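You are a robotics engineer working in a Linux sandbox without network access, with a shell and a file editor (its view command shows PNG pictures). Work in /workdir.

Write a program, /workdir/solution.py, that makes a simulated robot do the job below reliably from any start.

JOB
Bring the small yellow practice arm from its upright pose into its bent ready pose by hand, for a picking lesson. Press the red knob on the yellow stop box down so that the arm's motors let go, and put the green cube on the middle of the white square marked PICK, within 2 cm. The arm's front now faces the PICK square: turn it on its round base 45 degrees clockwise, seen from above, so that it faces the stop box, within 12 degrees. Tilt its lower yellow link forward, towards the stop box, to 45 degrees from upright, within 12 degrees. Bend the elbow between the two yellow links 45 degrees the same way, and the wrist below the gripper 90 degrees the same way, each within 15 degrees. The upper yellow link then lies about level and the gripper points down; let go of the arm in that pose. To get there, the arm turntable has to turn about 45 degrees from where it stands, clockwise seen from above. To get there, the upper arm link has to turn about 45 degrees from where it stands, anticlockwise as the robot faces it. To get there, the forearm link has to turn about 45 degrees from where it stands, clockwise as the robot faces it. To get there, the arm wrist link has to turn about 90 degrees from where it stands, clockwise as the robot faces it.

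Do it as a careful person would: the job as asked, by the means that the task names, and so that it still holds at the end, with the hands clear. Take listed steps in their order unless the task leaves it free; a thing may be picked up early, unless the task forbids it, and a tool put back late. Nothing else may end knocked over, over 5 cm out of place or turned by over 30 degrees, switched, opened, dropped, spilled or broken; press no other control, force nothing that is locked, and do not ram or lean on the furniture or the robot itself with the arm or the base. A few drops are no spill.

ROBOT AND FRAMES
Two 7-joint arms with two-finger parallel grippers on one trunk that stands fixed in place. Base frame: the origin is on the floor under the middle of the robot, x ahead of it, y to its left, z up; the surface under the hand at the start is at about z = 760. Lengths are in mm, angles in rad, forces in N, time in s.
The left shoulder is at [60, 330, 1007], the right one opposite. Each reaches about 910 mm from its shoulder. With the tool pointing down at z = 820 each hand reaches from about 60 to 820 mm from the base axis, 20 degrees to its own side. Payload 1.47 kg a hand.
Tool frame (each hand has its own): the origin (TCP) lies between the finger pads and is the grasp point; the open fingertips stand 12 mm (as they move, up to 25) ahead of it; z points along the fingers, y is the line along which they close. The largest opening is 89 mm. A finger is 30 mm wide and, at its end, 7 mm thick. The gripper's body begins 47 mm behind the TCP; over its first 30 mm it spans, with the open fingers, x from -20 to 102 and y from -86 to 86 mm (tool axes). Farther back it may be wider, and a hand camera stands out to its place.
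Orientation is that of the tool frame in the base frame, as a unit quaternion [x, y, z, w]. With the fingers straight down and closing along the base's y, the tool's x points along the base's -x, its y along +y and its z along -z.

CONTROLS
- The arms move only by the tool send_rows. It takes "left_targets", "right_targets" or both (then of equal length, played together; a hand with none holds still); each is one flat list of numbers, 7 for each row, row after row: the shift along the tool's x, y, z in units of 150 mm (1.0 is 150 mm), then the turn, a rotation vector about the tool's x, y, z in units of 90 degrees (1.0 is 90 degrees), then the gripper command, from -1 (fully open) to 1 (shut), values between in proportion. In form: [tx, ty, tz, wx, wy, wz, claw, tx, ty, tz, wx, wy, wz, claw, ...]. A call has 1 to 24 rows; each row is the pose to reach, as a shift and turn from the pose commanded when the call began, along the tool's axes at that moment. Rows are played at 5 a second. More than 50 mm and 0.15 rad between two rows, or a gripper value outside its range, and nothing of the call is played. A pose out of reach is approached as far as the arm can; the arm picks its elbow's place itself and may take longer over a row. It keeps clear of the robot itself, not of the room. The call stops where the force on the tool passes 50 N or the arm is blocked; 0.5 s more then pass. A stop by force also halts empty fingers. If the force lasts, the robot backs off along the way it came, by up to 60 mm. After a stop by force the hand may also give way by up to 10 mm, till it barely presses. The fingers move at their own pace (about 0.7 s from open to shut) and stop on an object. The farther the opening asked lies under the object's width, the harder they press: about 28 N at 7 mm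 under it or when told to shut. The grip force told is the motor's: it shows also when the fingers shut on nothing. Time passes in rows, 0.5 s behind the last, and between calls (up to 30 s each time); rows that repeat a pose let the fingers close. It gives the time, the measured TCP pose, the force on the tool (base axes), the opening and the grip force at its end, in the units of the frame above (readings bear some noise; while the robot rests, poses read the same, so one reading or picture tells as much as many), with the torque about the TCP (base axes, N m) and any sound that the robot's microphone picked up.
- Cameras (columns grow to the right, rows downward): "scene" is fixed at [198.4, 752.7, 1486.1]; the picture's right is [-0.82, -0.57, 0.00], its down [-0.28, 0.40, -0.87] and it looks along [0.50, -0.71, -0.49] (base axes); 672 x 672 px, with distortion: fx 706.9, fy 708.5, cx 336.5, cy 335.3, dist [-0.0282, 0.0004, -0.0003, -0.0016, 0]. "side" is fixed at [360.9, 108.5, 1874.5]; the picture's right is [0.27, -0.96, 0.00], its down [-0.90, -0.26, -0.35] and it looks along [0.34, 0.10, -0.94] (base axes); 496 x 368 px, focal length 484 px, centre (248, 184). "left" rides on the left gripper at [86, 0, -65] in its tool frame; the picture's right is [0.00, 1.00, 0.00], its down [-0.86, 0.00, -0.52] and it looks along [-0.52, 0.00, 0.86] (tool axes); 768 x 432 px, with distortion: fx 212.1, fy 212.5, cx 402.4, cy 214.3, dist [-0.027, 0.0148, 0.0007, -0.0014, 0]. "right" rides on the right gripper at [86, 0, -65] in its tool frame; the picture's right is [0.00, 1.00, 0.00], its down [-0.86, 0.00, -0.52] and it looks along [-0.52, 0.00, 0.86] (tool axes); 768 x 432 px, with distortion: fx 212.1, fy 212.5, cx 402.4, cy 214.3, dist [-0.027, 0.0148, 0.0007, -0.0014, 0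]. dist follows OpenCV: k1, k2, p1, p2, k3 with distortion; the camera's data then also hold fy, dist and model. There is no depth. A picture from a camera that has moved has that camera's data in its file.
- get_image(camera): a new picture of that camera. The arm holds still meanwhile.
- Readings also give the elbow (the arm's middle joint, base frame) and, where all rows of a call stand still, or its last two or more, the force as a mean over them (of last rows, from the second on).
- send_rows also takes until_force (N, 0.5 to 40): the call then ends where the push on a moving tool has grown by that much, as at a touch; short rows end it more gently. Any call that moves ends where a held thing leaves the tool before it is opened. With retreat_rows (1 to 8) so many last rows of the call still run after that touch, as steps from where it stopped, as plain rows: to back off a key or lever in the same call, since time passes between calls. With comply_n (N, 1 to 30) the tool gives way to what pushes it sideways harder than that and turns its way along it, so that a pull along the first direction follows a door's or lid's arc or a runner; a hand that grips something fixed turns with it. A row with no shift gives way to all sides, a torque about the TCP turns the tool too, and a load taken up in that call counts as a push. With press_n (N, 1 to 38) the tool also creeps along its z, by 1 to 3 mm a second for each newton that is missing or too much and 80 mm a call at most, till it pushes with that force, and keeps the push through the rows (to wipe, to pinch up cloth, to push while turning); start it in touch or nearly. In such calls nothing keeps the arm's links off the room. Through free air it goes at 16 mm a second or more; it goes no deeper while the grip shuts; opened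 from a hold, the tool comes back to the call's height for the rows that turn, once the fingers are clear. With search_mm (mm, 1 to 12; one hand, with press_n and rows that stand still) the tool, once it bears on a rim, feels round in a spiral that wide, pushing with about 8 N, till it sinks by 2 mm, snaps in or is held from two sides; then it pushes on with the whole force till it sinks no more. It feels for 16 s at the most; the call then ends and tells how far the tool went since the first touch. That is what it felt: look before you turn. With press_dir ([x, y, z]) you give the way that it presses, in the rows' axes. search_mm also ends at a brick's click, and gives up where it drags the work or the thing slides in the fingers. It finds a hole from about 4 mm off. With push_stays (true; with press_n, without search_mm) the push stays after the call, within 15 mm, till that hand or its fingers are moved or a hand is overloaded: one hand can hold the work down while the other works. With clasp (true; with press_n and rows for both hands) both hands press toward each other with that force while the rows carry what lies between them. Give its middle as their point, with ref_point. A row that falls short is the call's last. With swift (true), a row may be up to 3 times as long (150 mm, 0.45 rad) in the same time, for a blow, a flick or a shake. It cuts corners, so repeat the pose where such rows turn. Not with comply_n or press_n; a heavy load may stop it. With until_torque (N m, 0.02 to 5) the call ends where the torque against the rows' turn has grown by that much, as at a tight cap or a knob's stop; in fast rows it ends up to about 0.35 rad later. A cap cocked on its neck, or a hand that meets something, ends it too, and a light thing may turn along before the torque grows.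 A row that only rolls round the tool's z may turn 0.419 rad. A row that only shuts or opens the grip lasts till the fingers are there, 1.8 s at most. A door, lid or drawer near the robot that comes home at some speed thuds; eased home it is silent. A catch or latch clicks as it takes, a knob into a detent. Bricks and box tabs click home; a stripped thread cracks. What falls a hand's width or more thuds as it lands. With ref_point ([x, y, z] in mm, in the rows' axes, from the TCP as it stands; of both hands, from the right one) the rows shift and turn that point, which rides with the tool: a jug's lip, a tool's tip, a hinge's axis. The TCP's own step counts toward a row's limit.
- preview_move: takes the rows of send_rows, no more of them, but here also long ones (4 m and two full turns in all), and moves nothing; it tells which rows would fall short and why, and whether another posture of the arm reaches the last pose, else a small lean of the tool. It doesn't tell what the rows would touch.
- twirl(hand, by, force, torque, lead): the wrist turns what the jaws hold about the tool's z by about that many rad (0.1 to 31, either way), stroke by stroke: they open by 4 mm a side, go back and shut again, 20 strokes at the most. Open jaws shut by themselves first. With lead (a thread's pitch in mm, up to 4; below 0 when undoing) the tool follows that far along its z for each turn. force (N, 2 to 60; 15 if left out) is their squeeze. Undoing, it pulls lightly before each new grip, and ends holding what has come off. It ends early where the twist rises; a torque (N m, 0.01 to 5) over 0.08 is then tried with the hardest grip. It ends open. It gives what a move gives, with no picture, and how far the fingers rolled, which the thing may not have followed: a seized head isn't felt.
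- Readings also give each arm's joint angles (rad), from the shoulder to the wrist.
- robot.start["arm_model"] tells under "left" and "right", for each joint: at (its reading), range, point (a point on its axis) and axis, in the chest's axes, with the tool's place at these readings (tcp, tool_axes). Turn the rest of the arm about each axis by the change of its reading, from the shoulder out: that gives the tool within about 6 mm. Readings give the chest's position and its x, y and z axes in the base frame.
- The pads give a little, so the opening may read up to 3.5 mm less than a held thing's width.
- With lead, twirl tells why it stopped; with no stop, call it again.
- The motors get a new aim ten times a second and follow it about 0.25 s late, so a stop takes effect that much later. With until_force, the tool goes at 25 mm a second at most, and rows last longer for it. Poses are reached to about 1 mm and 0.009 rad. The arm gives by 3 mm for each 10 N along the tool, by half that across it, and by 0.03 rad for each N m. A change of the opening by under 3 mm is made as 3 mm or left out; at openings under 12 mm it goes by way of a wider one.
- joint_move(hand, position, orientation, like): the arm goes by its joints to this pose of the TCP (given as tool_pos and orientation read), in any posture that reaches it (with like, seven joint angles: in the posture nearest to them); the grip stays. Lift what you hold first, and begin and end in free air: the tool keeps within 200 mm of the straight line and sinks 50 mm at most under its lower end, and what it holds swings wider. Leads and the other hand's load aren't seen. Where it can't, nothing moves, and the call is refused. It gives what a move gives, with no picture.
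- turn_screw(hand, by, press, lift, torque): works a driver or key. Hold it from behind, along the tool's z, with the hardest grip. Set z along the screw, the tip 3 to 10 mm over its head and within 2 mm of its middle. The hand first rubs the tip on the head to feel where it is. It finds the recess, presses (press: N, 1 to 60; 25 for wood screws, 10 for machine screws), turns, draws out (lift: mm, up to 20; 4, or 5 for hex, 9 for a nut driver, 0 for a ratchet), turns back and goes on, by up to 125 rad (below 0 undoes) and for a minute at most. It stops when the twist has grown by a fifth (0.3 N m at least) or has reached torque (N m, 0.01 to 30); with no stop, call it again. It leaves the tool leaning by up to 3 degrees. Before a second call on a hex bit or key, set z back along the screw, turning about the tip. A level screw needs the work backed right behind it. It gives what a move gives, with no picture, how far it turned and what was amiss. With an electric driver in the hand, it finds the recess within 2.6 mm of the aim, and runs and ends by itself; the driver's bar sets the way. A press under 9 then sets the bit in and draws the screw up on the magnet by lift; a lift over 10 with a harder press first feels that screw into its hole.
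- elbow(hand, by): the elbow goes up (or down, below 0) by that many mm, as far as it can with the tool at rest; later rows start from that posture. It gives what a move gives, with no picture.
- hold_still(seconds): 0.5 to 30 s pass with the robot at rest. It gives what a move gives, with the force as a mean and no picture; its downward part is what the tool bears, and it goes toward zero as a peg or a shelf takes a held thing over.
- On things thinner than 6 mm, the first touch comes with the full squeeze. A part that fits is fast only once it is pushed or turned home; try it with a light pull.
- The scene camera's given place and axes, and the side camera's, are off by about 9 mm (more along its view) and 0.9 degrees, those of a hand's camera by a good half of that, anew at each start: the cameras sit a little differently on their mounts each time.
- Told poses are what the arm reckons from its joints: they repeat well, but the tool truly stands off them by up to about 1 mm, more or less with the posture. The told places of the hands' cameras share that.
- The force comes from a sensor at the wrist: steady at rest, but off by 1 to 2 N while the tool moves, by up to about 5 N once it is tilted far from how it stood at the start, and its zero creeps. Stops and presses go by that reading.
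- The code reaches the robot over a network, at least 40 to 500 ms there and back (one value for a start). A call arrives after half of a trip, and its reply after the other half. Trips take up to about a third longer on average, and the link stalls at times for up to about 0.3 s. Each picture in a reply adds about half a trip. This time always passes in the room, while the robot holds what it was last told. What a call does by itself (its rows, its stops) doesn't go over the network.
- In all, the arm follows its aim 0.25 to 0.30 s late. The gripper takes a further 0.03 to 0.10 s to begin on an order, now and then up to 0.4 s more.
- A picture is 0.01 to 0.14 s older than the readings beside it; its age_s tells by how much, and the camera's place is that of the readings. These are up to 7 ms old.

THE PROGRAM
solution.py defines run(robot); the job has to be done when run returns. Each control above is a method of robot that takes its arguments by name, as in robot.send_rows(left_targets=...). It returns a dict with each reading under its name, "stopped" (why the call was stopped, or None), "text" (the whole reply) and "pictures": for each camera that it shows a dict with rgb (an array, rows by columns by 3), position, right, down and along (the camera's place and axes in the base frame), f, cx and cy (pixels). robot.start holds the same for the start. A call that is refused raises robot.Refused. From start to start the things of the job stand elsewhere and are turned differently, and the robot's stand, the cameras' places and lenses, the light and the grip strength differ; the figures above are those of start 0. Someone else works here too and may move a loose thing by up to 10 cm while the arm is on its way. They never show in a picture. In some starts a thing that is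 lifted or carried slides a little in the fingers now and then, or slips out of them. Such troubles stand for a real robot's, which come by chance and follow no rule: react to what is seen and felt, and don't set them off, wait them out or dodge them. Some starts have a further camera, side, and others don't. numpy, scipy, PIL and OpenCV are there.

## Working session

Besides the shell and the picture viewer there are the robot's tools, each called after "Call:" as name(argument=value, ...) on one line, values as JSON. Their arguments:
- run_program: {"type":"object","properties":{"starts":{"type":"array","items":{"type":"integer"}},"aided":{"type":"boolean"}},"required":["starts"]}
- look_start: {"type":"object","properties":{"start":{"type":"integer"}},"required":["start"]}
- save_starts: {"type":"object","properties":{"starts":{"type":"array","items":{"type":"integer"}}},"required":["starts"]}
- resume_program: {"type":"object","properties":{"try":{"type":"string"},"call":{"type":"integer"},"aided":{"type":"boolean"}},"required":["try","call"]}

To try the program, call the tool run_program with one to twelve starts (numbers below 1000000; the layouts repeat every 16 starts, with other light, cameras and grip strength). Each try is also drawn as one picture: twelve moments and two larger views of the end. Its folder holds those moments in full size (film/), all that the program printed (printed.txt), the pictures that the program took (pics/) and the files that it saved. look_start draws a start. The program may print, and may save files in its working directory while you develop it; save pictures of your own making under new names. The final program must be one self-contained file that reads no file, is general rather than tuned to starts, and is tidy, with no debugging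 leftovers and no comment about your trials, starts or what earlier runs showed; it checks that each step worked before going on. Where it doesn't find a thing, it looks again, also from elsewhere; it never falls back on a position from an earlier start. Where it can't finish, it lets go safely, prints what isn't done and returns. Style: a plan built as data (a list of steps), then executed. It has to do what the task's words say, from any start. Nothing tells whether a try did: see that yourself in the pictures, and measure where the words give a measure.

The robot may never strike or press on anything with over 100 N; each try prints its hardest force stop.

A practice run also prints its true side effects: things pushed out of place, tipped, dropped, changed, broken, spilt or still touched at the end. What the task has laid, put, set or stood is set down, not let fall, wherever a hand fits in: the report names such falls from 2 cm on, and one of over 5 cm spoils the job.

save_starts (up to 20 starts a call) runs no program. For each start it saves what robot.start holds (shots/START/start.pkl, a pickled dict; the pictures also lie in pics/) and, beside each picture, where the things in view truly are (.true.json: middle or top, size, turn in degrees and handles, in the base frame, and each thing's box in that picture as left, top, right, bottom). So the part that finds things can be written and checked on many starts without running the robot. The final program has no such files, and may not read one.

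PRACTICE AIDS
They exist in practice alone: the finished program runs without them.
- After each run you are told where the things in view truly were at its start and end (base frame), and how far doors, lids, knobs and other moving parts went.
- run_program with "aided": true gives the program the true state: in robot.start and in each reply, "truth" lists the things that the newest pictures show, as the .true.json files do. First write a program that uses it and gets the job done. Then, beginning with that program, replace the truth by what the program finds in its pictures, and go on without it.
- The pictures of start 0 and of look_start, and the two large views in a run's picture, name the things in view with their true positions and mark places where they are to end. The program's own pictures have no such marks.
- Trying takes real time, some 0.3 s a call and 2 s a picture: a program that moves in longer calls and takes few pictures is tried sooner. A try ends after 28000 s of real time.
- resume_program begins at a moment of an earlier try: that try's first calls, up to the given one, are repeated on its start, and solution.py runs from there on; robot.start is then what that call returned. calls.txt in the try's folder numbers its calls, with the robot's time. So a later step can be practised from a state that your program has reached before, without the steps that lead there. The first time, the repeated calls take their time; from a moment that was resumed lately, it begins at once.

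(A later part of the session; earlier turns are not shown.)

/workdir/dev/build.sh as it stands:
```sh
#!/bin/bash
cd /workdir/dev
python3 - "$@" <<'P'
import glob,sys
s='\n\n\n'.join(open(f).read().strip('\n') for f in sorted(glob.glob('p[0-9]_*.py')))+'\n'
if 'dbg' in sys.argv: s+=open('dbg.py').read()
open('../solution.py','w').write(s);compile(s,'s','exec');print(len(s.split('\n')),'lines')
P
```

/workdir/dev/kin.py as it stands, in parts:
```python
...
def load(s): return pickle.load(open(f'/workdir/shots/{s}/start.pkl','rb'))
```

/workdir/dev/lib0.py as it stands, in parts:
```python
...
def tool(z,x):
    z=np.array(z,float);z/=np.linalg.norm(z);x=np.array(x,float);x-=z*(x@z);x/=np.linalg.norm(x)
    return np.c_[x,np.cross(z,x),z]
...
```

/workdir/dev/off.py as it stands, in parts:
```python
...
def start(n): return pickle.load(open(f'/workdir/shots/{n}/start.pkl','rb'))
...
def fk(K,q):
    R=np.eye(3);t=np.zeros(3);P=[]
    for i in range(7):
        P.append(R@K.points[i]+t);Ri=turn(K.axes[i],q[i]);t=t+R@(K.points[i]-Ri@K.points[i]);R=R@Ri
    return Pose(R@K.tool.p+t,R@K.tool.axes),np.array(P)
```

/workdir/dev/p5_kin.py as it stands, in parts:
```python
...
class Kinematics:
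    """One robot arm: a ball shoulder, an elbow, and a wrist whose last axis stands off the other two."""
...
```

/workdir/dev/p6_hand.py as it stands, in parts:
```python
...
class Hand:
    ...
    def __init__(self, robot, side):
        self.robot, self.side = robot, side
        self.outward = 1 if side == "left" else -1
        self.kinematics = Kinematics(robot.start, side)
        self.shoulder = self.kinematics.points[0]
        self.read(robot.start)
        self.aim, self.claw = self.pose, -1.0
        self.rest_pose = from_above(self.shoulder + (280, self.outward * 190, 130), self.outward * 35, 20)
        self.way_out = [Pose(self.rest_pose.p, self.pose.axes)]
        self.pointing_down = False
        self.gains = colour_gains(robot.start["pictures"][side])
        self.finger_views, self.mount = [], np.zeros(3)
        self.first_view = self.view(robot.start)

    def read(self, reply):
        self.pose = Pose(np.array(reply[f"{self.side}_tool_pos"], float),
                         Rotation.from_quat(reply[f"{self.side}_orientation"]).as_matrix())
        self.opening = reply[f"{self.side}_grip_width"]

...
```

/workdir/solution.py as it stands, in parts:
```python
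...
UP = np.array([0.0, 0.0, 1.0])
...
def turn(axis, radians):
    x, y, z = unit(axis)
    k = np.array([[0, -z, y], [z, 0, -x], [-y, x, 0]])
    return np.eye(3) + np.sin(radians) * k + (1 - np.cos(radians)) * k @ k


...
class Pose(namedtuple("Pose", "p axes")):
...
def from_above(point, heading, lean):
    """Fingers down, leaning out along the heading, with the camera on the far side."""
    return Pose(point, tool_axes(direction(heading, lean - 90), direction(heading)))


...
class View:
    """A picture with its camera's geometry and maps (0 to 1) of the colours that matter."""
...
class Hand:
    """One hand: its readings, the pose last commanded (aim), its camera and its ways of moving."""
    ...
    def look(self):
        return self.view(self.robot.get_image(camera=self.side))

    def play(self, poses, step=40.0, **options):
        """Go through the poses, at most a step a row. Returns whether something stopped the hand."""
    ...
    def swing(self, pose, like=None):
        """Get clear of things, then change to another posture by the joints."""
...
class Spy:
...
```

View /workdir/runs/007_start4/film.png

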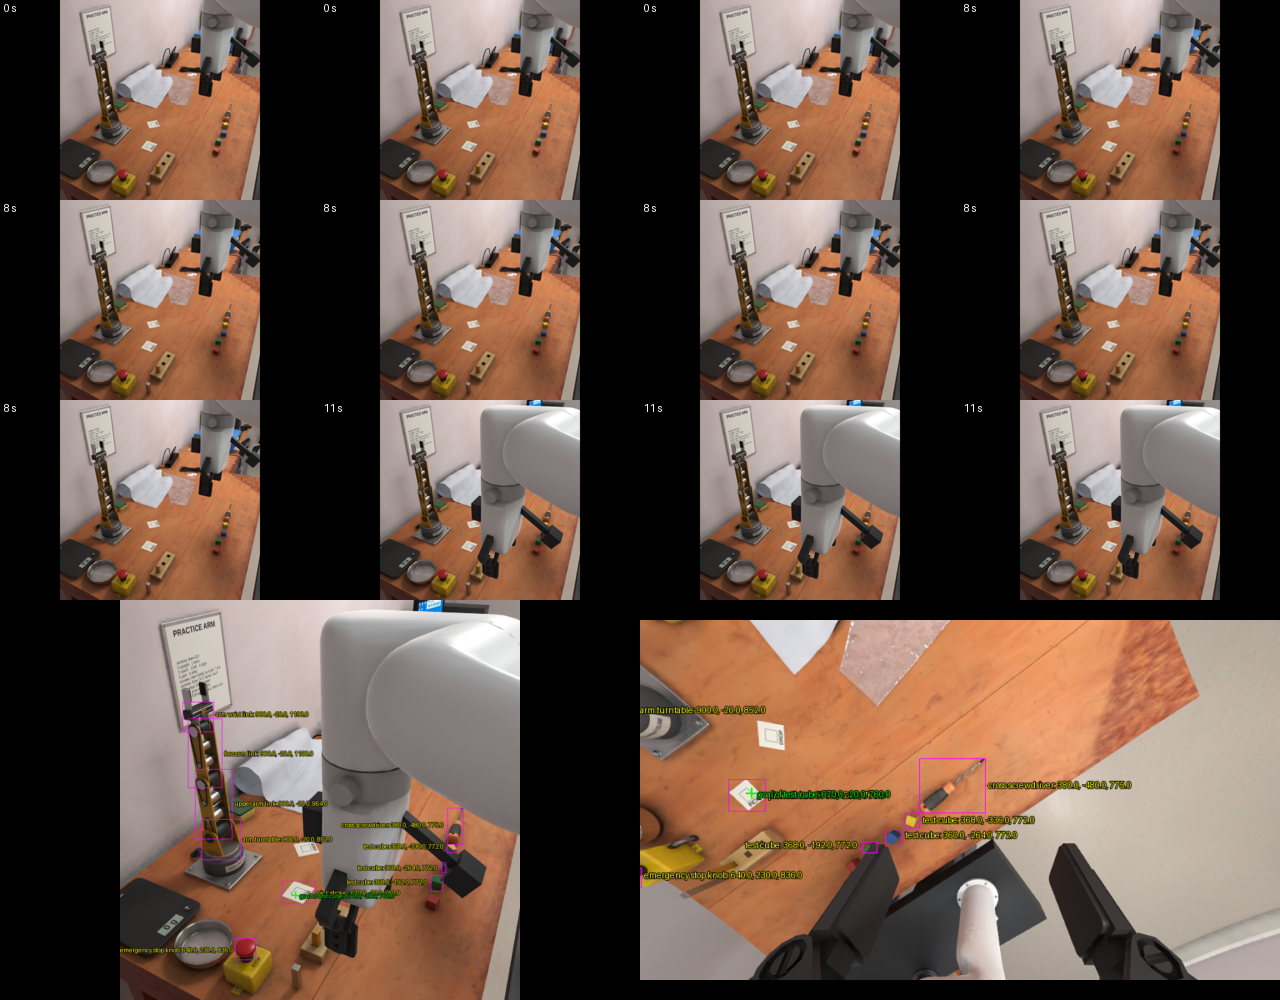

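```bash
cd /workdir; cat runs/007_start4/printed.txt; ls runs/007_start4 runs/007_start4/*/; cat runs/007_start4/calls.txt; cat dev/cam.py
```

```text
Done: find the things on the bench.
  #1 send_10 r t=4.1 p=[ 340.2 -520.8 1137.1] F=[-0.1  0.2  0.1] T=[-0. -0.  0.] w=88.9/0.1 q=[ 1.1 -1.1 -0.8  1.9 -0.8  2.  -2.9]  right joints allow a turn about the tool's z of: [6.283, -0.698]
  #2 joint 0 r t=8.2 p=[ 340.6 -520.1 1136.4] F=[-0.1  0.   0. ] T=[ 0. -0. -0.] w=88.9/0.0 q=[-0.6 -0.7 -0.   2.3 -0.   1.2  0. ]  
  #3 send_10 l t=11.1 p=[ 362.2  350.6 1185.6] F=[-0.3  0.6  0. ] T=[-0.1 -0.   0. ] w=88.9/0.0 q=[ 0.6 -0.6 -0.4  1.9 -0.2  1.8 -3. ] stopped in row 8 (left hand): the arm was blocked (forearm on something outside); the commanded pose is now the measured one left joints allow a turn about the tool's z of: [1.222, -6.283] | the left forearm leant on something, up to 27 N | stops so far: 1 | stopped in row 8 (left hand): the arm was blocked (forearm on some
Stopped: the left hand was stopped on its way.
Not done: press the stop knob; measure the PICK square; put the green cube on PICK; turn the practice arm to face the stop box; tilt the lower link; bend the elbow; bend the wrist; check the cube and the pose with the hands clear.
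runs/007_start4:
calls.txt
film
film.png
log.pkl
pics
printed.txt
solution.py

runs/007_start4/film/:
00_0s.png
01_0s.png
02_0s.png
03_8s.png
04_8s.png
05_8s.png
06_8s.png
07_8s.png
08_8s.png
09_11s.png
10_11s.png
11_11s.png

runs/007_start4/pics/:
000_left.json
000_left.png
000_right.json
000_right.png
000_scene.json
000_scene.png
000_side.json
000_side.png
1 4.1 s send_rows
2 8.2 s joint_move
3 11.1 s send_rows
import numpy as np, cv2, json
class Cam:
    def __init__(s,d,rgb=None):
        s.o=np.array(d['position'],float);R=np.array([d['right'],d['down'],d['along']],float)
        u,_,v=np.linalg.svd(R);s.R=u@v
        s.K=np.array([[d['f'],0,d['cx']],[0,d.get('fy',d['f']),d['cy']],[0,0,1.]]);s.dist=np.array(d.get('dist',np.zeros(5)),float)
        s.rgb=d.get('rgb') if rgb is None else rgb
    def proj(s,P):
        P=np.asarray(P,float).reshape(-1,3);X=(P-s.o)@s.R.T
        return cv2.projectPoints(X,np.zeros(3),np.zeros(3),s.K,s.dist)[0].reshape(-1,2)
    def ray(s,uv):
        n=cv2.undistortPoints(np.asarray(uv,float).reshape(-1,1,2),s.K,s.dist).reshape(-1,2)
        return np.c_[n,np.ones(len(n))]@s.R
    def plane(s,uv,p0,n):
        r=s.ray(uv);n=np.array(n,float);return s.o+r*(((np.array(p0)-s.o)@n)/(r@n))[:,None]
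    def ortho(s,p0,u,v,w,h,res):
        a,b=np.meshgrid(np.arange(w)*res,np.arange(h)*res)
        P=np.array(p0)+a[...,None]*np.array(u)+b[...,None]*np.array(v)
        uv=s.proj(P).reshape(h,w,2).astype(np.float32)
        return cv2.remap(s.rgb,uv[...,0],uv[...,1],cv2.INTER_CUBIC)
def pic(path): return Cam(json.load(open(path+'.json')),cv2.imread(path+'.png')[:,:,::-1].copy())
def save(name,rgb): cv2.imwrite('/workdir/view/'+name+'.png',rgb[:,:,::-1])
```

```bash
cd /workdir; python3 -c "
import pickle,numpy as np
for n in list(range(32))+[1000,1001,1002,1003]:
    s=pickle.load(open(f'shots/{n}/start.pkl','rb'))
    print(n,np.round(s['pictures']['scene']['position']),np.round(s['pictures']['side']['position']) if 'side' in s['pictures'] else None,np.round(s['left_tool_pos']),np.round(s['left_elbow']),np.round(s['left_joint angles'],1),np.round(s['right_tool_pos']),np.round(s['chest position']))
"
```

```text
0 [ 198.  753. 1486.] [ 361.  108. 1874.] [ 341.  193. 1251.] [  49.  408. 1294.] [ 1.1 -0.4 -0.4  1.5 -0.2  2.  -2.5] [ 308.  -90. 1251.] [   0.   -0. 1007.]
1 [  79. -615. 1817.] [ 362.  271. 1841.] [ 321.  224. 1274.] [  58.  434. 1286.] [ 1.3 -0.5 -0.5  1.5 -0.3  2.1 -2.4] [ 314.  -63. 1252.] [  -0.    0. 1007.]
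2 [ 279.  749. 1539.] [ 218.  210. 2212.] [ 250.  200. 1316.] [  14.  390. 1295.] [ 0.8 -0.4 -0.1  1.4 -0.1  2.2 -2.4] [ 313.  -67. 1251.] [  -0.   -0. 1007.]
3 [ 277.  637. 1662.] [ 272.   50. 1835.] [ 272.  170. 1318.] [  38.  370. 1301.] [ 0.9 -0.3 -0.1  1.3 -0.1  2.2 -2.4] [ 312.  -76. 1251.] [  -0.    0. 1007.]
4 [ 241.  651. 1517.] [ 477.  192. 1899.] [ 367.  139. 1251.] [  56.  338. 1305.] [ 0.7 -0.2 -0.1  1.4 -0.   1.9 -2.6] [ 348. -179. 1251.] [   0.    0. 1007.]
5 [ -32.  807. 1710.] [ 299.   63. 1818.] [ 278.  161. 1250.] [   7.  398. 1292.] [ 0.8 -0.5 -0.1  1.6 -0.1  2.  -2.4] [ 368. -134. 1251.] [  -0.   -0. 1007.]
6 [ 190.  564. 1612.] [ 443. -100. 1839.] [ 334.  202. 1251.] [  95.  454. 1275.] [ 1.6 -0.6 -0.6  1.6 -0.4  2.1 -2.3] [ 460.  -60. 1251.] [  -0.    0. 1007.]
7 [ 287. -565. 1622.] [ 244.  -59. 2175.] [ 365.  142. 1251.] [  53.  338. 1304.] [ 0.6 -0.2 -0.   1.4 -0.   1.9 -2.6] [ 304. -102. 1276.] [  -0.    0. 1007.]
8 [ 237. -335. 1668.] [ 283.  260. 1821.] [ 272.  169. 1297.] [  31.  389. 1297.] [ 1.  -0.4 -0.2  1.4 -0.1  2.1 -2.4] [ 312.  -76. 1252.] [   0.   -0. 1007.]
9 [ -39.  644. 1972.] [ 434.   19. 1902.] [ 333.  206. 1251.] [  21.  392. 1295.] [ 0.8 -0.4 -0.3  1.6 -0.1  2.  -2.6] [ 310.  -82. 1283.] [  -0.   -0. 1007.]
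10 [ 202.  612. 1616.] [ 466.   46. 1903.] [ 262.  184. 1310.] [  20.  382. 1297.] [ 0.8 -0.4 -0.1  1.4 -0.1  2.2 -2.4] [ 312.  -76. 1252.] [   0.   -0. 1007.]
11 [ 269.  604. 1576.] [ 510. -221. 1827.] [ 350.  176. 1251.] [  39.  369. 1301.] [ 0.8 -0.3 -0.2  1.5 -0.1  1.9 -2.6] [ 306.  -97. 1251.] [  -0.    0. 1007.]
12 [ 283. -496. 1554.] [ 493.  279. 1875.] [ 283.  149. 1317.] [  47.  352. 1304.] [ 0.8 -0.3 -0.1  1.2 -0.   2.2 -2.4] [ 305.  -97. 1252.] [   0.    0. 1007.]
13 [ 124.  524. 1652.] [ 486.   99. 1890.] [ 309.  241. 1283.] [  35.  426. 1288.] [ 1.1 -0.5 -0.4  1.5 -0.2  2.1 -2.5] [ 316.  -52. 1251.] [   0.   -0. 1007.]
14 [ 165. -439. 1678.] [ 191.  109. 2192.] [ 358.  159. 1252.] [  62.  376. 1301.] [ 1.1 -0.3 -0.4  1.5 -0.1  1.9 -2.5] [ 283. -150. 1320.] [  -0.   -0. 1007.]
15 [ 221. -423. 1632.] [ 450.   69. 1889.] [ 341.  194. 1251.] [  27.  381. 1298.] [ 0.8 -0.4 -0.2  1.6 -0.1  2.  -2.6] [ 307.  -92. 1293.] [   0.   -0. 1007.]
16 [ 245.  458. 1740.] [ 424. -147. 1825.] [ 346.  186. 1252.] [  51.  400. 1296.] [ 1.1 -0.4 -0.4  1.5 -0.2  2.  -2.5] [ 314.  -64. 1251.] [   0.    0. 1007.]
17 [ 251.  520. 1716.] [ 500.  -89. 1861.] [ 276.  162. 1287.] [  14.  370. 1298.] [ 0.7 -0.4 -0.   1.4 -0.   2.1 -2.5] [ 315.  -59. 1288.] [  -0.    0. 1007.]
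18 [ 145.  482. 1659.] [ 357.  147. 2224.] [ 280.  156. 1312.] [  40.  362. 1302.] [ 0.8 -0.3 -0.1  1.3 -0.   2.2 -2.4] [ 388.  -54. 1251.] [   0.    0. 1007.]
19 [ 217. -402. 1578.] [ 351.  531. 2168.] [ 335.  202. 1252.] [  47.  418. 1291.] [ 1.2 -0.5 -0.4  1.6 -0.2  2.  -2.5] [ 312.  -72. 1252.] [   0.    0. 1007.]
20 [ 219.  406. 1719.] [ 339. -169. 2222.] [ 298.  119. 1312.] [  58.  328. 1305.] [ 0.6 -0.2  0.1  1.2  0.   2.2 -2.4] [ 293. -129. 1310.] [   0.    0. 1007.]
21 [ 220.  476. 1632.] [ 363.   77. 2188.] [ 343.  188. 1252.] [  59.  411. 1293.] [ 1.2 -0.4 -0.5  1.5 -0.2  2.  -2.4] [ 369. -131. 1251.] [   0.    0. 1007.]
22 [ 324.  769. 1552.] [ 436.   51. 1899.] [ 270.  172. 1318.] [  35.  370. 1301.] [ 0.9 -0.3 -0.1  1.3 -0.1  2.2 -2.4] [ 306.  -96. 1293.] [   0.    0. 1007.]
23 [ 138.  502. 1489.] [ 474. -151. 1880.] [ 303.  107. 1278.] [  44.  340. 1304.] [ 0.7 -0.2  0.1  1.4  0.   2.  -2.4] [ 362. -148. 1251.] [   0.    0. 1007.]
24 [ 290.  595. 1655.] [ 473.   45. 1871.] [ 320.  227. 1292.] [  62.  423. 1290.] [ 1.3 -0.5 -0.5  1.4 -0.3  2.1 -2.4] [ 314.  -62. 1252.] [  -0.   -0. 1007.]
25 [ 255. -489. 1462.] [ 431.   94. 1872.] [ 271.  170. 1295.] [  29.  391. 1297.] [ 1.  -0.4 -0.2  1.4 -0.1  2.1 -2.4] [ 316.  -56. 1251.] [  -0.    0. 1007.]
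26 [ 279.  605. 1614.] [ 459. -151. 1838.] [ 326.  217. 1251.] [  24.  411. 1291.] [ 1.  -0.5 -0.3  1.6 -0.2  2.  -2.5] [ 388.  -51. 1280.] [   0.    0. 1007.]
27 [ 243.  678. 1463.] [ 347.  -57. 1831.] [ 336.  202. 1251.] [  39.  408. 1293.] [ 1.1 -0.4 -0.4  1.6 -0.2  2.  -2.5] [ 312.  -72. 1251.] [   0.    0. 1007.]
28 [  21.  730. 1869.] [ 285.  110. 1818.] [ 332.  208. 1272.] [  55.  413. 1293.] [ 1.2 -0.4 -0.5  1.5 -0.2  2.1 -2.5] [ 314.  -61. 1252.] [   0.    0. 1007.]
29 [ 172.  640. 1609.] [ 540.  179. 1905.] [ 325.  219. 1273.] [  41.  414. 1292.] [ 1.1 -0.4 -0.4  1.5 -0.2  2.1 -2.5] [ 313.  -65. 1252.] [   0.    0. 1007.]
30 [ 154.  422. 1679.] [ 447.  -32. 1922.] [ 282.  151. 1324.] [  49.  349. 1304.] [ 0.8 -0.2 -0.1  1.2 -0.   2.2 -2.4] [ 369. -130. 1251.] [   0.   -0. 1007.]
31 [ 142. -515. 1477.] [ 376.  256. 1852.] [ 286.  144. 1317.] [  50.  348. 1304.] [ 0.8 -0.2 -0.1  1.2 -0.   2.2 -2.4] [ 307.  -91. 1251.] [   0.   -0. 1007.]
1000 [ 317.  761. 1513.] [ 405.  143. 1869.] [ 270.  172. 1291.] [  25.  394. 1296.] [ 0.9 -0.4 -0.2  1.4 -0.1  2.1 -2.4] [ 314.  -63. 1251.] [  -0.    0. 1007.]
1001 [ 187.  481. 1743.] [ 438.   69. 2247.] [ 277.  161. 1307.] [  34.  368. 1301.] [ 0.8 -0.3 -0.1  1.3 -0.   2.2 -2.4] [ 317.  -46. 1294.] [  -0.    0. 1007.]
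1002 [ 323.  602. 1644.] [ 204.  230. 2157.] [ 333.  206. 1251.] [  46.  421. 1290.] [ 1.2 -0.5 -0.4  1.6 -0.2  2.  -2.5] [ 316.  -52. 1251.] [   0.   -0. 1007.]
1003 [ 148.  547. 1514.] [ 435.  -80. 1852.] [ 347.  180. 1252.] [  37.  375. 1300.] [ 0.8 -0.3 -0.2  1.5 -0.1  1.9 -2.6] [ 313.  -69. 1252.] [   0.   -0. 1007.]
```

```bash
cd /workdir/dev; cat > t1.py <<'E'
from off import *
s=start(4);K=Kinematics(s,'left')
for q in ([0.7,-0.2,-0.1,1.4,0,1.9,-2.6],[0.6,-0.6,-0.4,1.9,-0.2,1.8,-3.0]):
    p,P=fk(K,q);print(p.p);print(P)
print(s['text'][:3000])
E
python3 t1.py
```

```text
[ 368.65  124.   1256.95]
[[  60.27  329.99 1006.9 ]
 [  60.27  329.99 1006.9 ]
 [  15.77  367.5  1294.11]
 [  58.29  338.54 1304.4 ]
 [ 300.61  176.63 1500.39]
 [ 300.61  176.63 1500.39]
 [ 365.38  129.9  1406.59]]
[ 353.77  345.23 1179.87]
[[  60.27  329.99 1006.9 ]
 [  60.27  329.99 1006.9 ]
 [ -76.26  423.44 1248.77]
 [ -31.77  417.77 1275.99]
 [ 281.54  368.05 1426.7 ]
 [ 281.54  368.05 1426.7 ]
 [ 354.97  349.12 1329.61]]
time_s: 0.0
left_tool_pos: [366.8, 138.6, 1251.0]
left_orientation: [-0.001, 1.0, 0.0, 0.0]
left_wrist_force: [0.0, 0.0, 0.0]
left_ft_torque: [0.0, 0.0, 0.0]
left_grip_width: 88.9
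left_grip_force: 0.0
left_joint angles: [0.653, -0.204, -0.075, 1.412, -0.016, 1.932, -2.566]
left_elbow: [55.9, 338.0, 1305.2]
right_tool_pos: [348.0, -178.6, 1251.3]
right_orientation: [-0.001, 1.0, -0.001, 0.0]
right_wrist_force: [0.0, 0.0, 0.0]
right_ft_torque: [0.0, 0.0, 0.0]
right_grip_width: 88.9
right_grip_force: 0.0
right_joint angles: [1.293, -0.394, -0.522, 1.51, -0.211, 1.972, -2.421]
right_elbow: [66.0, -404.9, 1295.1]
chest position: [0.2, 0.0, 1006.9]
chest axes: [[1.0, -0.0002, 0.0], [0.0002, 1.0, 0.0], [0.0, 0.0, 1.0]]
```

View /workdir/runs/007_start4/film/11_11s.png

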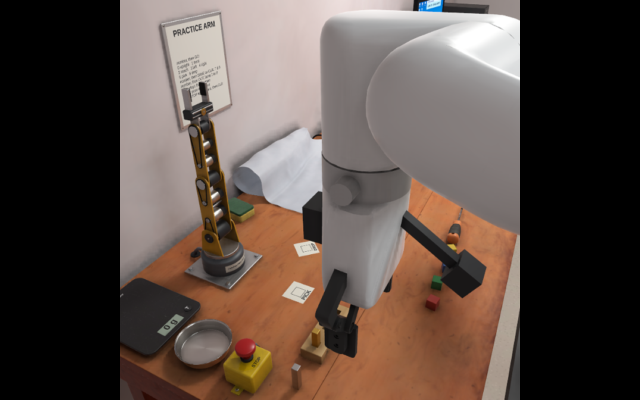

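View /workdir/runs/007_start4/pics/000_side.png

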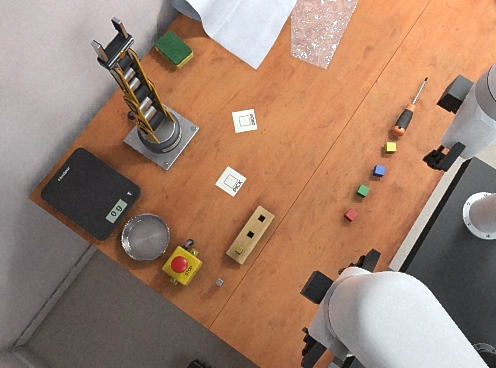

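```bash
cd /workdir/dev; cat > x1.py <<'E'


def run(robot):
    robot = Spy(robot)
    h = Hand(robot, 'right')
    A = h.aim.axes
    A1 = turn([1, 0, 0], np.radians(80)) @ A
    p = np.array([480, -230, 1200.])
    h.play([Pose(p, A1)]); h.look()
    h.play([Pose(p, turn(UP, np.radians(55)) @ A1)]); h.look()
    h.play([Pose(p, turn(UP, np.radians(85)) @ A1)]); h.look()
E
./build.sh dbg; cat x1.py >> ../solution.py
```

```text
933 lines
```

Call:
run_program(starts=[4], aided=true)

```text
start 4: the program crashed; ended at 3 s after 2 calls; force stops 0; side effects: none; picture: runs/008_start4/film.png
truly, at the start (base frame, mm): emergency stop knob middle [640.0, 230.0, 836.0], slid to 0.0 (shut 0.0, open 7.0); test cube middle [368.0, -192.0, 772.0], turned -85.0 degrees; pick sticker top [670.0, -20.0, 760.0], turned -90.0 degrees; arm turntable middle [900.0, -20.0, 852.0], turned to 0.0 degrees (shut 0.0, open 90.0); upper arm link middle [900.0, -20.0, 964.0], turned to -0.0 degrees (shut 0.0, open 85.0); forearm link middle [900.0, -20.0, 1100.0], turned to -0.0 degrees (shut 0.0, open 120.0); arm wrist link middle [900.0, -20.0, 1190.0], turned to -0.0 degrees (shut 0.0, open 90.0)
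truly, at the end (base frame, mm): emergency stop knob middle [640.0, 230.0, 836.0], slid to 0.0 (shut 0.0, open 7.0); test cube middle [368.0, -192.0, 772.0], turned -85.0 degrees; pick sticker top [670.0, -20.0, 760.0], turned -90.0 degrees; arm turntable middle [900.0, -20.0, 852.0], turned to 0.0 degrees (shut 0.0, open 90.0); upper arm link middle [900.0, -20.0, 964.0], turned to -0.0 degrees (shut 0.0, open 85.0); forearm link middle [900.0, -20.0, 1100.0], turned to -0.0 degrees (shut 0.0, open 120.0); arm wrist link middle [900.0, -20.0, 1190.0], turned to -0.0 degrees (shut 0.0, open 90.0); test cube middle [360.0, -264.0, 772.0], turned -71.0 degrees
truly, parts that move: emergency stop knob slides from 0 (shut) to 7 (open) mm: 0 at the start, 0 to 0 on the way, 0 at the end; arm turntable turns from 0 (shut) to 90 (open) degrees: 0 at the start, 0 to 0 on the way, 0 at the end; upper arm link turns from 0 (shut) to 85 (open) degrees: -0 at the start, -0 to -0 on the way, -0 at the end; forearm link turns from 0 (shut) to 120 (open) degrees: -0 at the start, -0 to -0 on the way, -0 at the end; arm wrist link turns from 0 (shut) to 90 (open) degrees: -0 at the start, -0 to -0 on the way, -0 at the end
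  #1 send_11 r t=3.1 p=[ 479.7 -229.7 1199.3] F=[-0.3 -0.3 -0.3] T=[ 0.1 -0.  -0.1] w=88.9/0.1 q=[ 1.5 -1.3 -1.1  2.1  0.2  1.  -2.8]  right joints allow a turn about the tool's z of: [6.283, -0.873]
  #2 look right {'stopkn': 0.0, 'armtu': 0.0, 'armli': -0.0, 'foreli': -0.0, 'wrisli': -0.0} [[368.0, -192.0, -85.0], [360.0, -264.0, -71.0]]
Traceback (most recent call last):
  File "solution.py", line 941, in run
    h.play([Pose(p, A1)]); h.look()
                           ~~~~~~^^
  File "solution.py", line 434, in look
    return self.view(self.robot.get_image(camera=self.side))
           ~~~~~~~~~^^^^^^^^^^^^^^^^^^^^^^^^^^^^^^^^^^^^^^^^
  File "solution.py", line 422, in view
    self.read(reply)
    ~~~~~~~~~^^^^^^^
  File "solution.py", line 416, in read
    self.pose = Pose(np.array(reply[f"{self.side}_tool_pos"], float),
                              ~~~~~^^^^^^^^^^^^^^^^^^^^^^^^^
KeyError: 'right_tool_pos'
```

```bash
cd /workdir/dev; python3 - <<'E'
s=open('p6_hand.py').read()
s=s.replace('''        self.finger_views, self.mount = [], np.zeros(3)
        self.first_view = self.view(robot.start)
''','''        self.finger_views, self.mount = [], np.zeros(3)
        camera = View(robot.start["pictures"][side], self.gains)
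        self.in_camera = Pose(camera.axes @ (self.pose.p - camera.position), camera.axes @ self.pose.axes)
        self.first_view = self.view(robot.start)
''')
s=s.replace('''        self.read(reply)
        view = View(reply["pictures"][self.side], self.gains, self.pose, self.opening)
        view.position += view.tool.axes @ self.mount
''','''        view = View(reply["pictures"][self.side], self.gains)
        view.tool = Pose(view.position + self.in_camera.p @ view.axes, view.axes.T @ self.in_camera.axes)
        view.opening = self.opening
        view.position += view.tool.axes @ self.mount
''')
open('p6_hand.py','w').write(s)
E
./build.sh dbg; cat x1.py >> ../solution.py
```

```text
936 lines
```

Call:
run_program(starts=[4], aided=true)

```text
start 4: the program ran to its end; ended at 8 s after 6 calls; force stops 0; side effects: none; picture: runs/009_start4/film.png
truly, at the start (base frame, mm): emergency stop knob middle [640.0, 230.0, 836.0], slid to 0.0 (shut 0.0, open 7.0); test cube middle [368.0, -192.0, 772.0], turned -85.0 degrees; pick sticker top [670.0, -20.0, 760.0], turned -90.0 degrees; arm turntable middle [900.0, -20.0, 852.0], turned to 0.0 degrees (shut 0.0, open 90.0); upper arm link middle [900.0, -20.0, 964.0], turned to -0.0 degrees (shut 0.0, open 85.0); forearm link middle [900.0, -20.0, 1100.0], turned to -0.0 degrees (shut 0.0, open 120.0); arm wrist link middle [900.0, -20.0, 1190.0], turned to -0.0 degrees (shut 0.0, open 90.0)
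truly, at the end (base frame, mm): emergency stop knob middle [640.0, 230.0, 836.0], slid to 0.0 (shut 0.0, open 7.0); test cube middle [368.0, -192.0, 772.0], turned -85.0 degrees; pick sticker top [670.0, -20.0, 760.0], turned -90.0 degrees; arm turntable middle [900.0, -20.0, 852.0], turned to 0.0 degrees (shut 0.0, open 90.0); upper arm link middle [900.0, -20.0, 964.0], turned to -0.0 degrees (shut 0.0, open 85.0); forearm link middle [900.0, -20.0, 1100.0], turned to -0.0 degrees (shut 0.0, open 120.0); arm wrist link middle [900.0, -20.0, 1190.0], turned to -0.0 degrees (shut 0.0, open 90.0); test cube middle [360.0, -264.0, 772.0], turned -71.0 degrees
truly, parts that move: emergency stop knob slides from 0 (shut) to 7 (open) mm: 0 at the start, 0 to 0 on the way, 0 at the end; arm turntable turns from 0 (shut) to 90 (open) degrees: 0 at the start, 0 to 0 on the way, 0 at the end; upper arm link turns from 0 (shut) to 85 (open) degrees: -0 at the start, -0 to -0 on the way, -0 at the end; forearm link turns from 0 (shut) to 120 (open) degrees: -0 at the start, -0 to -0 on the way, -0 at the end; arm wrist link turns from 0 (shut) to 90 (open) degrees: -0 at the start, -0 to -0 on the way, -0 at the end
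  #1 send_11 r t=3.0 p=[ 479.3 -228.4 1199.8] F=[-0.3  0.4  0.1] T=[ 0. -0. -0.] w=88.9/0.1 q=[ 1.5 -1.3 -1.1  2.1  0.2  1.  -2.8]  right joints allow a turn about the tool's z of: [6.283, -0.873]
  #2 look right {'stopkn': 0.0, 'armtu': 0.0, 'armli': -0.0, 'foreli': -0.0, 'wrisli': -0.0} [[368.0, -192.0, -85.0], [360.0, -264.0, -71.0]]
  #3 send_ 8 r t=6.2 p=[ 479.7 -230.2 1199.6] F=[-0.7  0.3 -0.3] T=[ 0. -0. -0.] w=88.9/0.0 q=[ 2.5 -1.3 -1.3  0.9  0.1  2.2 -2.8]  right joints allow a turn about the tool's z of: [6.283, -0.698]
  #4 look right {'stopkn': 0.0, 'armtu': 0.0, 'armli': -0.0, 'foreli': -0.0, 'wrisli': -0.0} [[368.0, -192.0, -85.0], [360.0, -264.0, -71.0]]
  #5 send_ 5 r t=7.6 p=[ 478.8 -230.7 1199.9] F=[-0.4  0.4 -0.1] T=[ 0. -0.  0.] w=88.9/0.0 q=[ 2.8 -1.3 -1.3  0.4  0.1  2.5 -2.8]  right hand out of reach, approached as far as the arm can: row 2 (row 2: the arm is stretched; short by 1.0 mm and 0.052 rad) | right joints allow a turn about the tool's z of: [5.934, -0.524]
  #6 look right {'stopkn': 0.0, 'armtu': 0.0, 'armli': -0.0, 'foreli': -0.0, 'wrisli': -0.0} [[368.0, -192.0, -85.0], [360.0, -264.0, -71.0]]
```

```bash
cd /workdir; ls runs/009_start4/pics; python3 -c "
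import cv2,numpy as np,glob
f=sorted(glob.glob('runs/009_start4/pics/00[1-9]*right.png'))
cv2.imwrite('view/a.png',np.hstack([cv2.rotate(cv2.imread(x),cv2.ROTATE_90_COUNTERCLOCKWISE) for x in f]))"
```

```text
000_left.json
000_left.png
000_right.json
000_right.png
000_scene.json
000_scene.png
000_side.json
000_side.png
002_right.json
002_right.png
005_right.json
005_right.png
007_right.json
007_right.png
```

View /workdir/view/a.png

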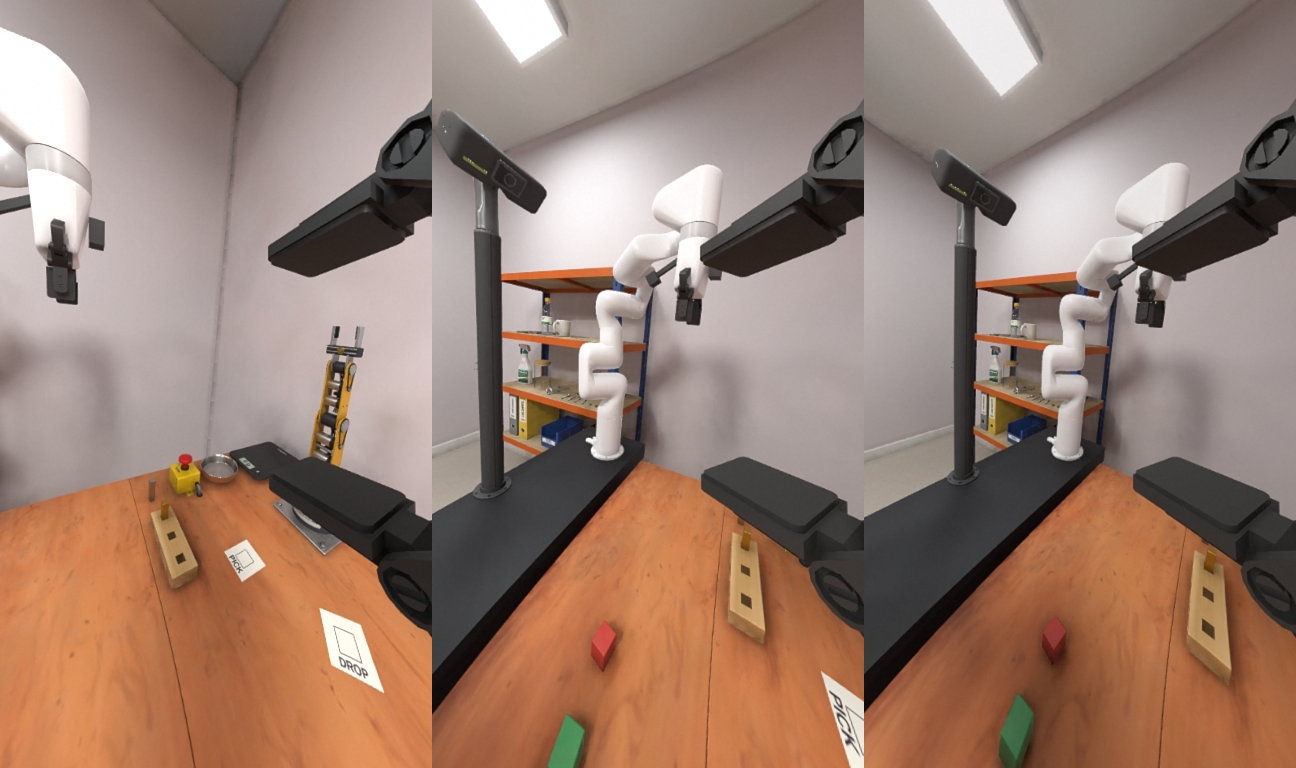

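```bash
cd /workdir/dev; cat > x1.py <<'E'


def run(robot):
    robot = Spy(robot)
    h = Hand(robot, 'left'); g = Hand(robot, 'right')
    for hand, pts in ((h, [(560, 330, 1150), (620, 200, 1250), (480, 480, 1050)]), (g, [(560, -330, 1150), (620, -200, 1250), (480, -480, 1050)])):
        o = hand.outward
        p = np.array([560, o * 250, 1150.])
        hand.play([Pose(p, hand.aim.axes)])
        pose = from_above(p, 0, 0)
        hand.way_out = []
        hand.swing(pose)
        for p in pts:
            hand.play([from_above(np.array(p, float), -o * 15, -25)]); hand.look()
        hand.play([from_above(np.array([560, o * 450, 1150.]), 0, 0)])
E
./build.sh dbg; cat x1.py >> ../solution.py
```

```text
936 lines
```

Call:
run_program(starts=[4,0], aided=true)

```text
start 4: the program ran to its end; ended at 32 s after 18 calls; force stops 0; side effects: none; picture: runs/010_start4/film.png
truly, at the start (base frame, mm): emergency stop knob middle [640.0, 230.0, 836.0], slid to 0.0 (shut 0.0, open 7.0); test cube middle [368.0, -192.0, 772.0], turned -85.0 degrees; pick sticker top [670.0, -20.0, 760.0], turned -90.0 degrees; arm turntable middle [900.0, -20.0, 852.0], turned to 0.0 degrees (shut 0.0, open 90.0); upper arm link middle [900.0, -20.0, 964.0], turned to -0.0 degrees (shut 0.0, open 85.0); forearm link middle [900.0, -20.0, 1100.0], turned to -0.0 degrees (shut 0.0, open 120.0); arm wrist link middle [900.0, -20.0, 1190.0], turned to -0.0 degrees (shut 0.0, open 90.0)
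truly, at the end (base frame, mm): emergency stop knob middle [640.0, 230.0, 836.0], slid to 0.0 (shut 0.0, open 7.0); test cube middle [368.0, -192.0, 772.0], turned -85.0 degrees; pick sticker top [670.0, -20.0, 760.0], turned -90.0 degrees; arm turntable middle [900.0, -20.0, 852.0], turned to 0.0 degrees (shut 0.0, open 90.0); upper arm link middle [900.0, -20.0, 964.0], turned to -0.0 degrees (shut 0.0, open 85.0); forearm link middle [900.0, -20.0, 1100.0], turned to -0.0 degrees (shut 0.0, open 120.0); arm wrist link middle [900.0, -20.0, 1190.0], turned to -0.0 degrees (shut 0.0, open 90.0); cross screwdriver middle [380.0, -480.0, 775.0], turned -86.0 degrees; test cube middle [368.0, -336.0, 772.0], turned -57.0 degrees; large clear bag middle [767.0, -620.0, 762.0], its own corners [[634.0, -443.0, 766.0], [691.0, -782.0, 763.0], [1005.0, -845.0, 763.0], [743.0, -422.0, 766.0]], 100% lying open; test cube middle [360.0, -264.0, 772.0], turned -71.0 degrees; steel peg middle [540.0, 210.0, 790.0], turned -90.0 degrees
truly, parts that move: emergency stop knob slides from 0 (shut) to 7 (open) mm: 0 at the start, 0 to 0 on the way, 0 at the end; arm turntable turns from 0 (shut) to 90 (open) degrees: 0 at the start, 0 to 0 on the way, 0 at the end; upper arm link turns from 0 (shut) to 85 (open) degrees: -0 at the start, -0 to -0 on the way, -0 at the end; forearm link turns from 0 (shut) to 120 (open) degrees: -0 at the start, -0 to -0 on the way, -0 at the end; arm wrist link turns from 0 (shut) to 90 (open) degrees: -0 at the start, -0 to -0 on the way, -0 at the end; left gripper jaw slides from 0 (shut) to 21 (open) mm: 0 at the start, 0 to 0 on the way, 0 at the end; right gripper jaw slides from 0 (shut) to 21 (open) mm: 0 at the start, 0 to 0 on the way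, 0 at the end
topkn': 0.0, 'armtu': 0.0, 'armli': -0.0, 'foreli': -0.0, 'wrisli': -0.0} [[368.0, -192.0, -85.0]]
  #7 send_10 l t=14.3 p=[423.3 582.8 934.8] F=[-1.4 -0.1  0.5] T=[ 0.  -0.2 -0. ] w=88.9/0.1 q=[-0.7  0.1  0.2  1.9 -0.3  1.3 -0.6]  left joints allow a turn about the tool's z of: [2.443, -3.665]
  #8 look left {'stopkn': 0.0, 'armtu': 0.0, 'armli': -0.0, 'foreli': -0.0, 'wrisli': -0.0} [[368.0, -192.0, -85.0]]
  #9 send_ 4 l t=16.0 p=[ 495.7  558.  1041.3] F=[ 0.3  0.8 -0.2] T=[-0.1  0.   0. ] w=88.9/0.0 q=[-0.7 -0.   0.2  1.9  0.1  1.2 -0.5]  left joints allow a turn about the tool's z of: [2.443, -3.491]
  #10 send_ 7 r t=18.8 p=[ 559.5 -249.3 1151.1] F=[ 0.   0.  -0.1] T=[0. 0. 0.] w=88.9/0.0 q=[ 0.7  0.2 -0.6  1.3  0.1  1.7 -3.1]  right joints allow a turn about the tool's z of: [6.283, 0.0]
  #11 joint 0 r t=24.0 p=[ 559.6 -249.6 1150.4] F=[-0.1  0.  -0.1] T=[ 0. -0.  0.] w=88.9/0.1 q=[ 0.2  0.1 -0.   1.3  0.   1.7  0.2]  
  #12 send_ 4 r t=25.6 p=[ 560.2 -313.9 1149.6] F=[-0.2  0.1 -0.3] T=[ 0. -0.  0.] w=88.9/0.1 q=[ 0.1  0.8 -0.   0.3 -0.1  2.4 -0.2]  right hand out of reach, approached as far as the arm can: row 4 (row 4: the arm is stretched; short by 16.0 mm and 0.105 rad) | right joints allow a turn about the tool's z of: [3.316, -2.967]
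  #13 look right {'stopkn': 0.0, 'armtu': 0.0, 'armli': -0.0, 'foreli': -0.0, 'wrisli': -0.0} [[368.0, -192.0, -85.0], [368.0, -336.0, -57.0], [360.0, -264.0, -71.0]]
  #14 send_ 5 r t=27.0 p=[ 559.6 -313.  1150.3] F=[-0.2  0.1 -0.3] T=[-0. -0.  0.] w=88.9/0.0 q=[ 0.1  0.8 -0.   0.3 -0.1  2.4 -0.2]  right hand out of reach, approached as far as the arm can: row 1 (row 1: the arm is stretched; short by 34.0 mm and 0.0 rad) | right joints allow a turn about the tool's z of: [3.316, -2.967]
  #15 look right {'stopkn': 0.0, 'armtu': 0.0, 'armli': -0.0, 'foreli': -0.0, 'wrisli': -0.0} [[368.0, -192.0, -85.0], [368.0, -336.0, -57.0], [360.0, -264.0, -71.0]]
  #16 send_10 r t=30.2 p=[ 423.4 -583.2  934.7] F=[-0.3  0.5  0.1] T=[-0.1 -0.1  0. ] w=88.9/0.1 q=[-0.3  0.1 -0.2  1.9 -0.2  1.3 -0.6]  right joints allow a turn about the tool's z of: [3.665, -2.443]
  #17 look right {'stopkn': 0.0, 'armtu': 0.0, 'armli': -0.0, 'foreli': -0.0, 'wrisli': -0.0} [[368.0, -192.0, -85.0], [368.0, -336.0, -57.0], [360.0, -264.0, -71.0]]
  #18 send_ 4 r t=31.9 p=[ 496.1 -557.6 1041.6] F=[-0.2  0.  -0.5] T=[ 0.  -0.1 -0. ] w=88.9/0.1 q=[-0.3 -0.  -0.2  1.9  0.1  1.2 -0.5]  right joints allow a turn about the tool's z of: [3.491, -2.443]

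start 0: the program ran to its end; ended at 30 s after 18 calls; force stops 0; side effects: none; picture: runs/010_start0/film.png
truly, at the start (base frame, mm): emergency stop knob middle [640.0, 380.0, 836.0], slid to 0.0 (shut 0.0, open 7.0); test cube middle [606.0, -99.0, 772.0], turned -82.0 degrees; pick sticker top [670.0, 130.0, 760.0], turned -90.0 degrees; arm turntable middle [900.0, 130.0, 852.0], turned to 0.0 degrees (shut 0.0, open 90.0); upper arm link middle [900.0, 130.0, 964.0], turned to -0.0 degrees (shut 0.0, open 85.0); forearm link middle [900.0, 130.0, 1100.0], turned to -0.0 degrees (shut 0.0, open 120.0); arm wrist link middle [900.0, 130.0, 1190.0], turned to -0.0 degrees (shut 0.0, open 90.0)
truly, at the end (base frame, mm): emergency stop knob middle [640.0, 380.0, 836.0], slid to 0.0 (shut 0.0, open 7.0); test cube middle [606.0, -99.0, 772.0], turned -82.0 degrees; pick sticker top [670.0, 130.0, 760.0], turned -90.0 degrees; arm turntable middle [900.0, 130.0, 852.0], turned to 0.0 degrees (shut 0.0, open 90.0); upper arm link middle [900.0, 130.0, 964.0], turned to -0.0 degrees (shut 0.0, open 85.0); forearm link middle [900.0, 130.0, 1100.0], turned to -0.0 degrees (shut 0.0, open 120.0); arm wrist link middle [900.0, 130.0, 1190.0], turned to -0.0 degrees (shut 0.0, open 90.0); steel peg middle [540.0, 360.0, 790.0], turned -90.0 degrees; cross screwdriver middle [575.0, -377.0, 775.0], turned -86.0 degrees; brass peg middle [545.0, 270.0, 796.0], turned -90.0 degrees; free key middle [588.0, -831.0, 789.0], slid to -0.0 (shut 0.0, open 1.0); speed key middle [605.0, -833.0, 789.0], slid to -0.0 (shut 0.0, open 1.0); open key middle [587.0, -845.0, 789.0], slid to -0.0 (shut 0.0, open 1.0); out key middle [622.0, -835.0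, 789.0], slid to -0.0 (shut 0.0, open 1.0); close key middle [603.0, -847.0, 789.0], slid to -0.0 (shut 0.0, open 1.0); loop key middle [638.0, -837.0, 789.0], slid to -0.0 (shut 0.0, open 1.0)
truly, parts that move: emergency stop knob slides from 0 (shut) to 7 (open) mm: 0 at the start, 0 to 0 on the way, 0 at the end; arm turntable turns from 0 (shut) to 90 (open) degrees: 0 at the start, 0 to 0 on the way, 0 at the end; upper arm link turns from 0 (shut) to 85 (open) degrees: -0 at the start, -0 to -0 on the way, -0 at the end; forearm link turns from 0 (shut) to 120 (open) degrees: -0 at the start, -0 to -0 on the way, -0 at the end; arm wrist link turns from 0 (shut) to 90 (open) degrees: -0 at the start, -0 to -0 on the way, -0 at the end; left gripper jaw slides from 0 (shut) to 21 (open) mm: 0 at the start, 0 to 0 on the way, 0 at the end; right gripper jaw slides from 0 (shut) to 21 (open) mm: 0 at the start, 0 to 0 on the way, 0 at the end; free key slides from 0 (shut) to 1 (open) mm: -0 at the start, -0 to -0 on the way, -0 at the end
 [2.967, -3.316]
  #6 look left {'stopkn': 0.0, 'armtu': 0.0, 'armli': -0.0, 'foreli': -0.0, 'wrisli': -0.0} [[606.0, -99.0, -82.0]]
  #7 send_10 l t=13.1 p=[423.  582.6 934.3] F=[ 0.1 -0.1  0.4] T=[ 0. -0.  0.] w=88.8/0.1 q=[-0.7  0.1  0.2  1.9 -0.3  1.3 -0.6]  left joints allow a turn about the tool's z of: [2.443, -3.665]
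  #8 look left {'stopkn': 0.0, 'armtu': 0.0, 'armli': -0.0, 'foreli': -0.0, 'wrisli': -0.0} [[606.0, -99.0, -82.0]]
  #9 send_ 4 l t=14.8 p=[ 495.6  558.  1041. ] F=[ 0.3  0.5 -0.1] T=[-0.1  0.   0. ] w=88.8/0.0 q=[-0.7 -0.   0.2  1.9  0.1  1.2 -0.5]  left joints allow a turn about the tool's z of: [2.443, -3.491]
  #10 send_ 8 r t=17.1 p=[ 560.  -249.8 1151. ] F=[0.  0.1 0.7] T=[-0. -0.  0.] w=88.8/0.0 q=[ 0.4  0.2 -0.3  1.3  0.   1.7 -3. ]  right joints allow a turn about the tool's z of: [6.109, 0.0]
  #11 joint 0 r t=21.6 p=[ 560.2 -249.3 1150.3] F=[-0.3  0.3  0.2] T=[-0.  -0.1  0. ] w=88.8/0.0 q=[ 0.2  0.2 -0.   1.3  0.   1.7  0.2]  
  #12 send_ 4 r t=23.1 p=[ 560.3 -313.6 1149.7] F=[0.1 0.1 0.1] T=[ 0. -0.  0.] w=88.8/0.1 q=[ 0.1  0.7 -0.1  0.4 -0.   2.3 -0.2]  right hand out of reach, approached as far as the arm can: row 4 (row 4: the arm is stretched; short by 16.0 mm and 0.105 rad) | right joints allow a turn about the tool's z of: [3.316, -2.967]
  #13 look right {'stopkn': 0.0, 'armtu': 0.0, 'armli': -0.0, 'foreli': -0.0, 'wrisli': -0.0} [[606.0, -99.0, -82.0], [563.0, -233.0, -57.0], [555.0, -161.0, -71.0]]
  #14 send_ 5 r t=24.3 p=[ 559.2 -312.6 1149.5] F=[0.3 0.4 0.3] T=[-0.  0.  0.] w=88.8/0.0 q=[ 0.1  0.7 -0.1  0.5 -0.   2.3 -0.2]  right hand out of reach, approached as far as the arm can: row 1 (row 1: the arm is stretched; short by 34.0 mm and 0.0 rad) | right joints allow a turn about the tool's z of: [3.316, -2.967]
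  #15 look right {'stopkn': 0.0, 'armtu': 0.0, 'armli': -0.0, 'foreli': -0.0, 'wrisli': -0.0} [[606.0, -99.0, -82.0], [563.0, -233.0, -57.0], [555.0, -161.0, -71.0]]
  #16 send_10 r t=27.6 p=[ 423.5 -583.3  934.4] F=[-0.2  0.2  0.3] T=[ 0.  -0.1  0. ] w=88.8/0.2 q=[-0.2  0.1 -0.3  1.9 -0.2  1.3 -0.6]  right joints allow a turn about the tool's z of: [3.665, -2.443]
  #17 look right {'stopkn': 0.0, 'armtu': 0.0, 'armli': -0.0, 'foreli': -0.0, 'wrisli': -0.0} [[606.0, -99.0, -82.0], [563.0, -233.0, -57.0]]
  #18 send_ 4 r t=29.5 p=[ 495.6 -558.3 1041.7] F=[-0.3  0.3  0. ] T=[-0.1 -0.1  0. ] w=88.8/0.0 q=[-0.2 -0.  -0.3  1.9  0.1  1.2 -0.5]  right joints allow a turn about the tool's z of: [3.491, -2.443]
```

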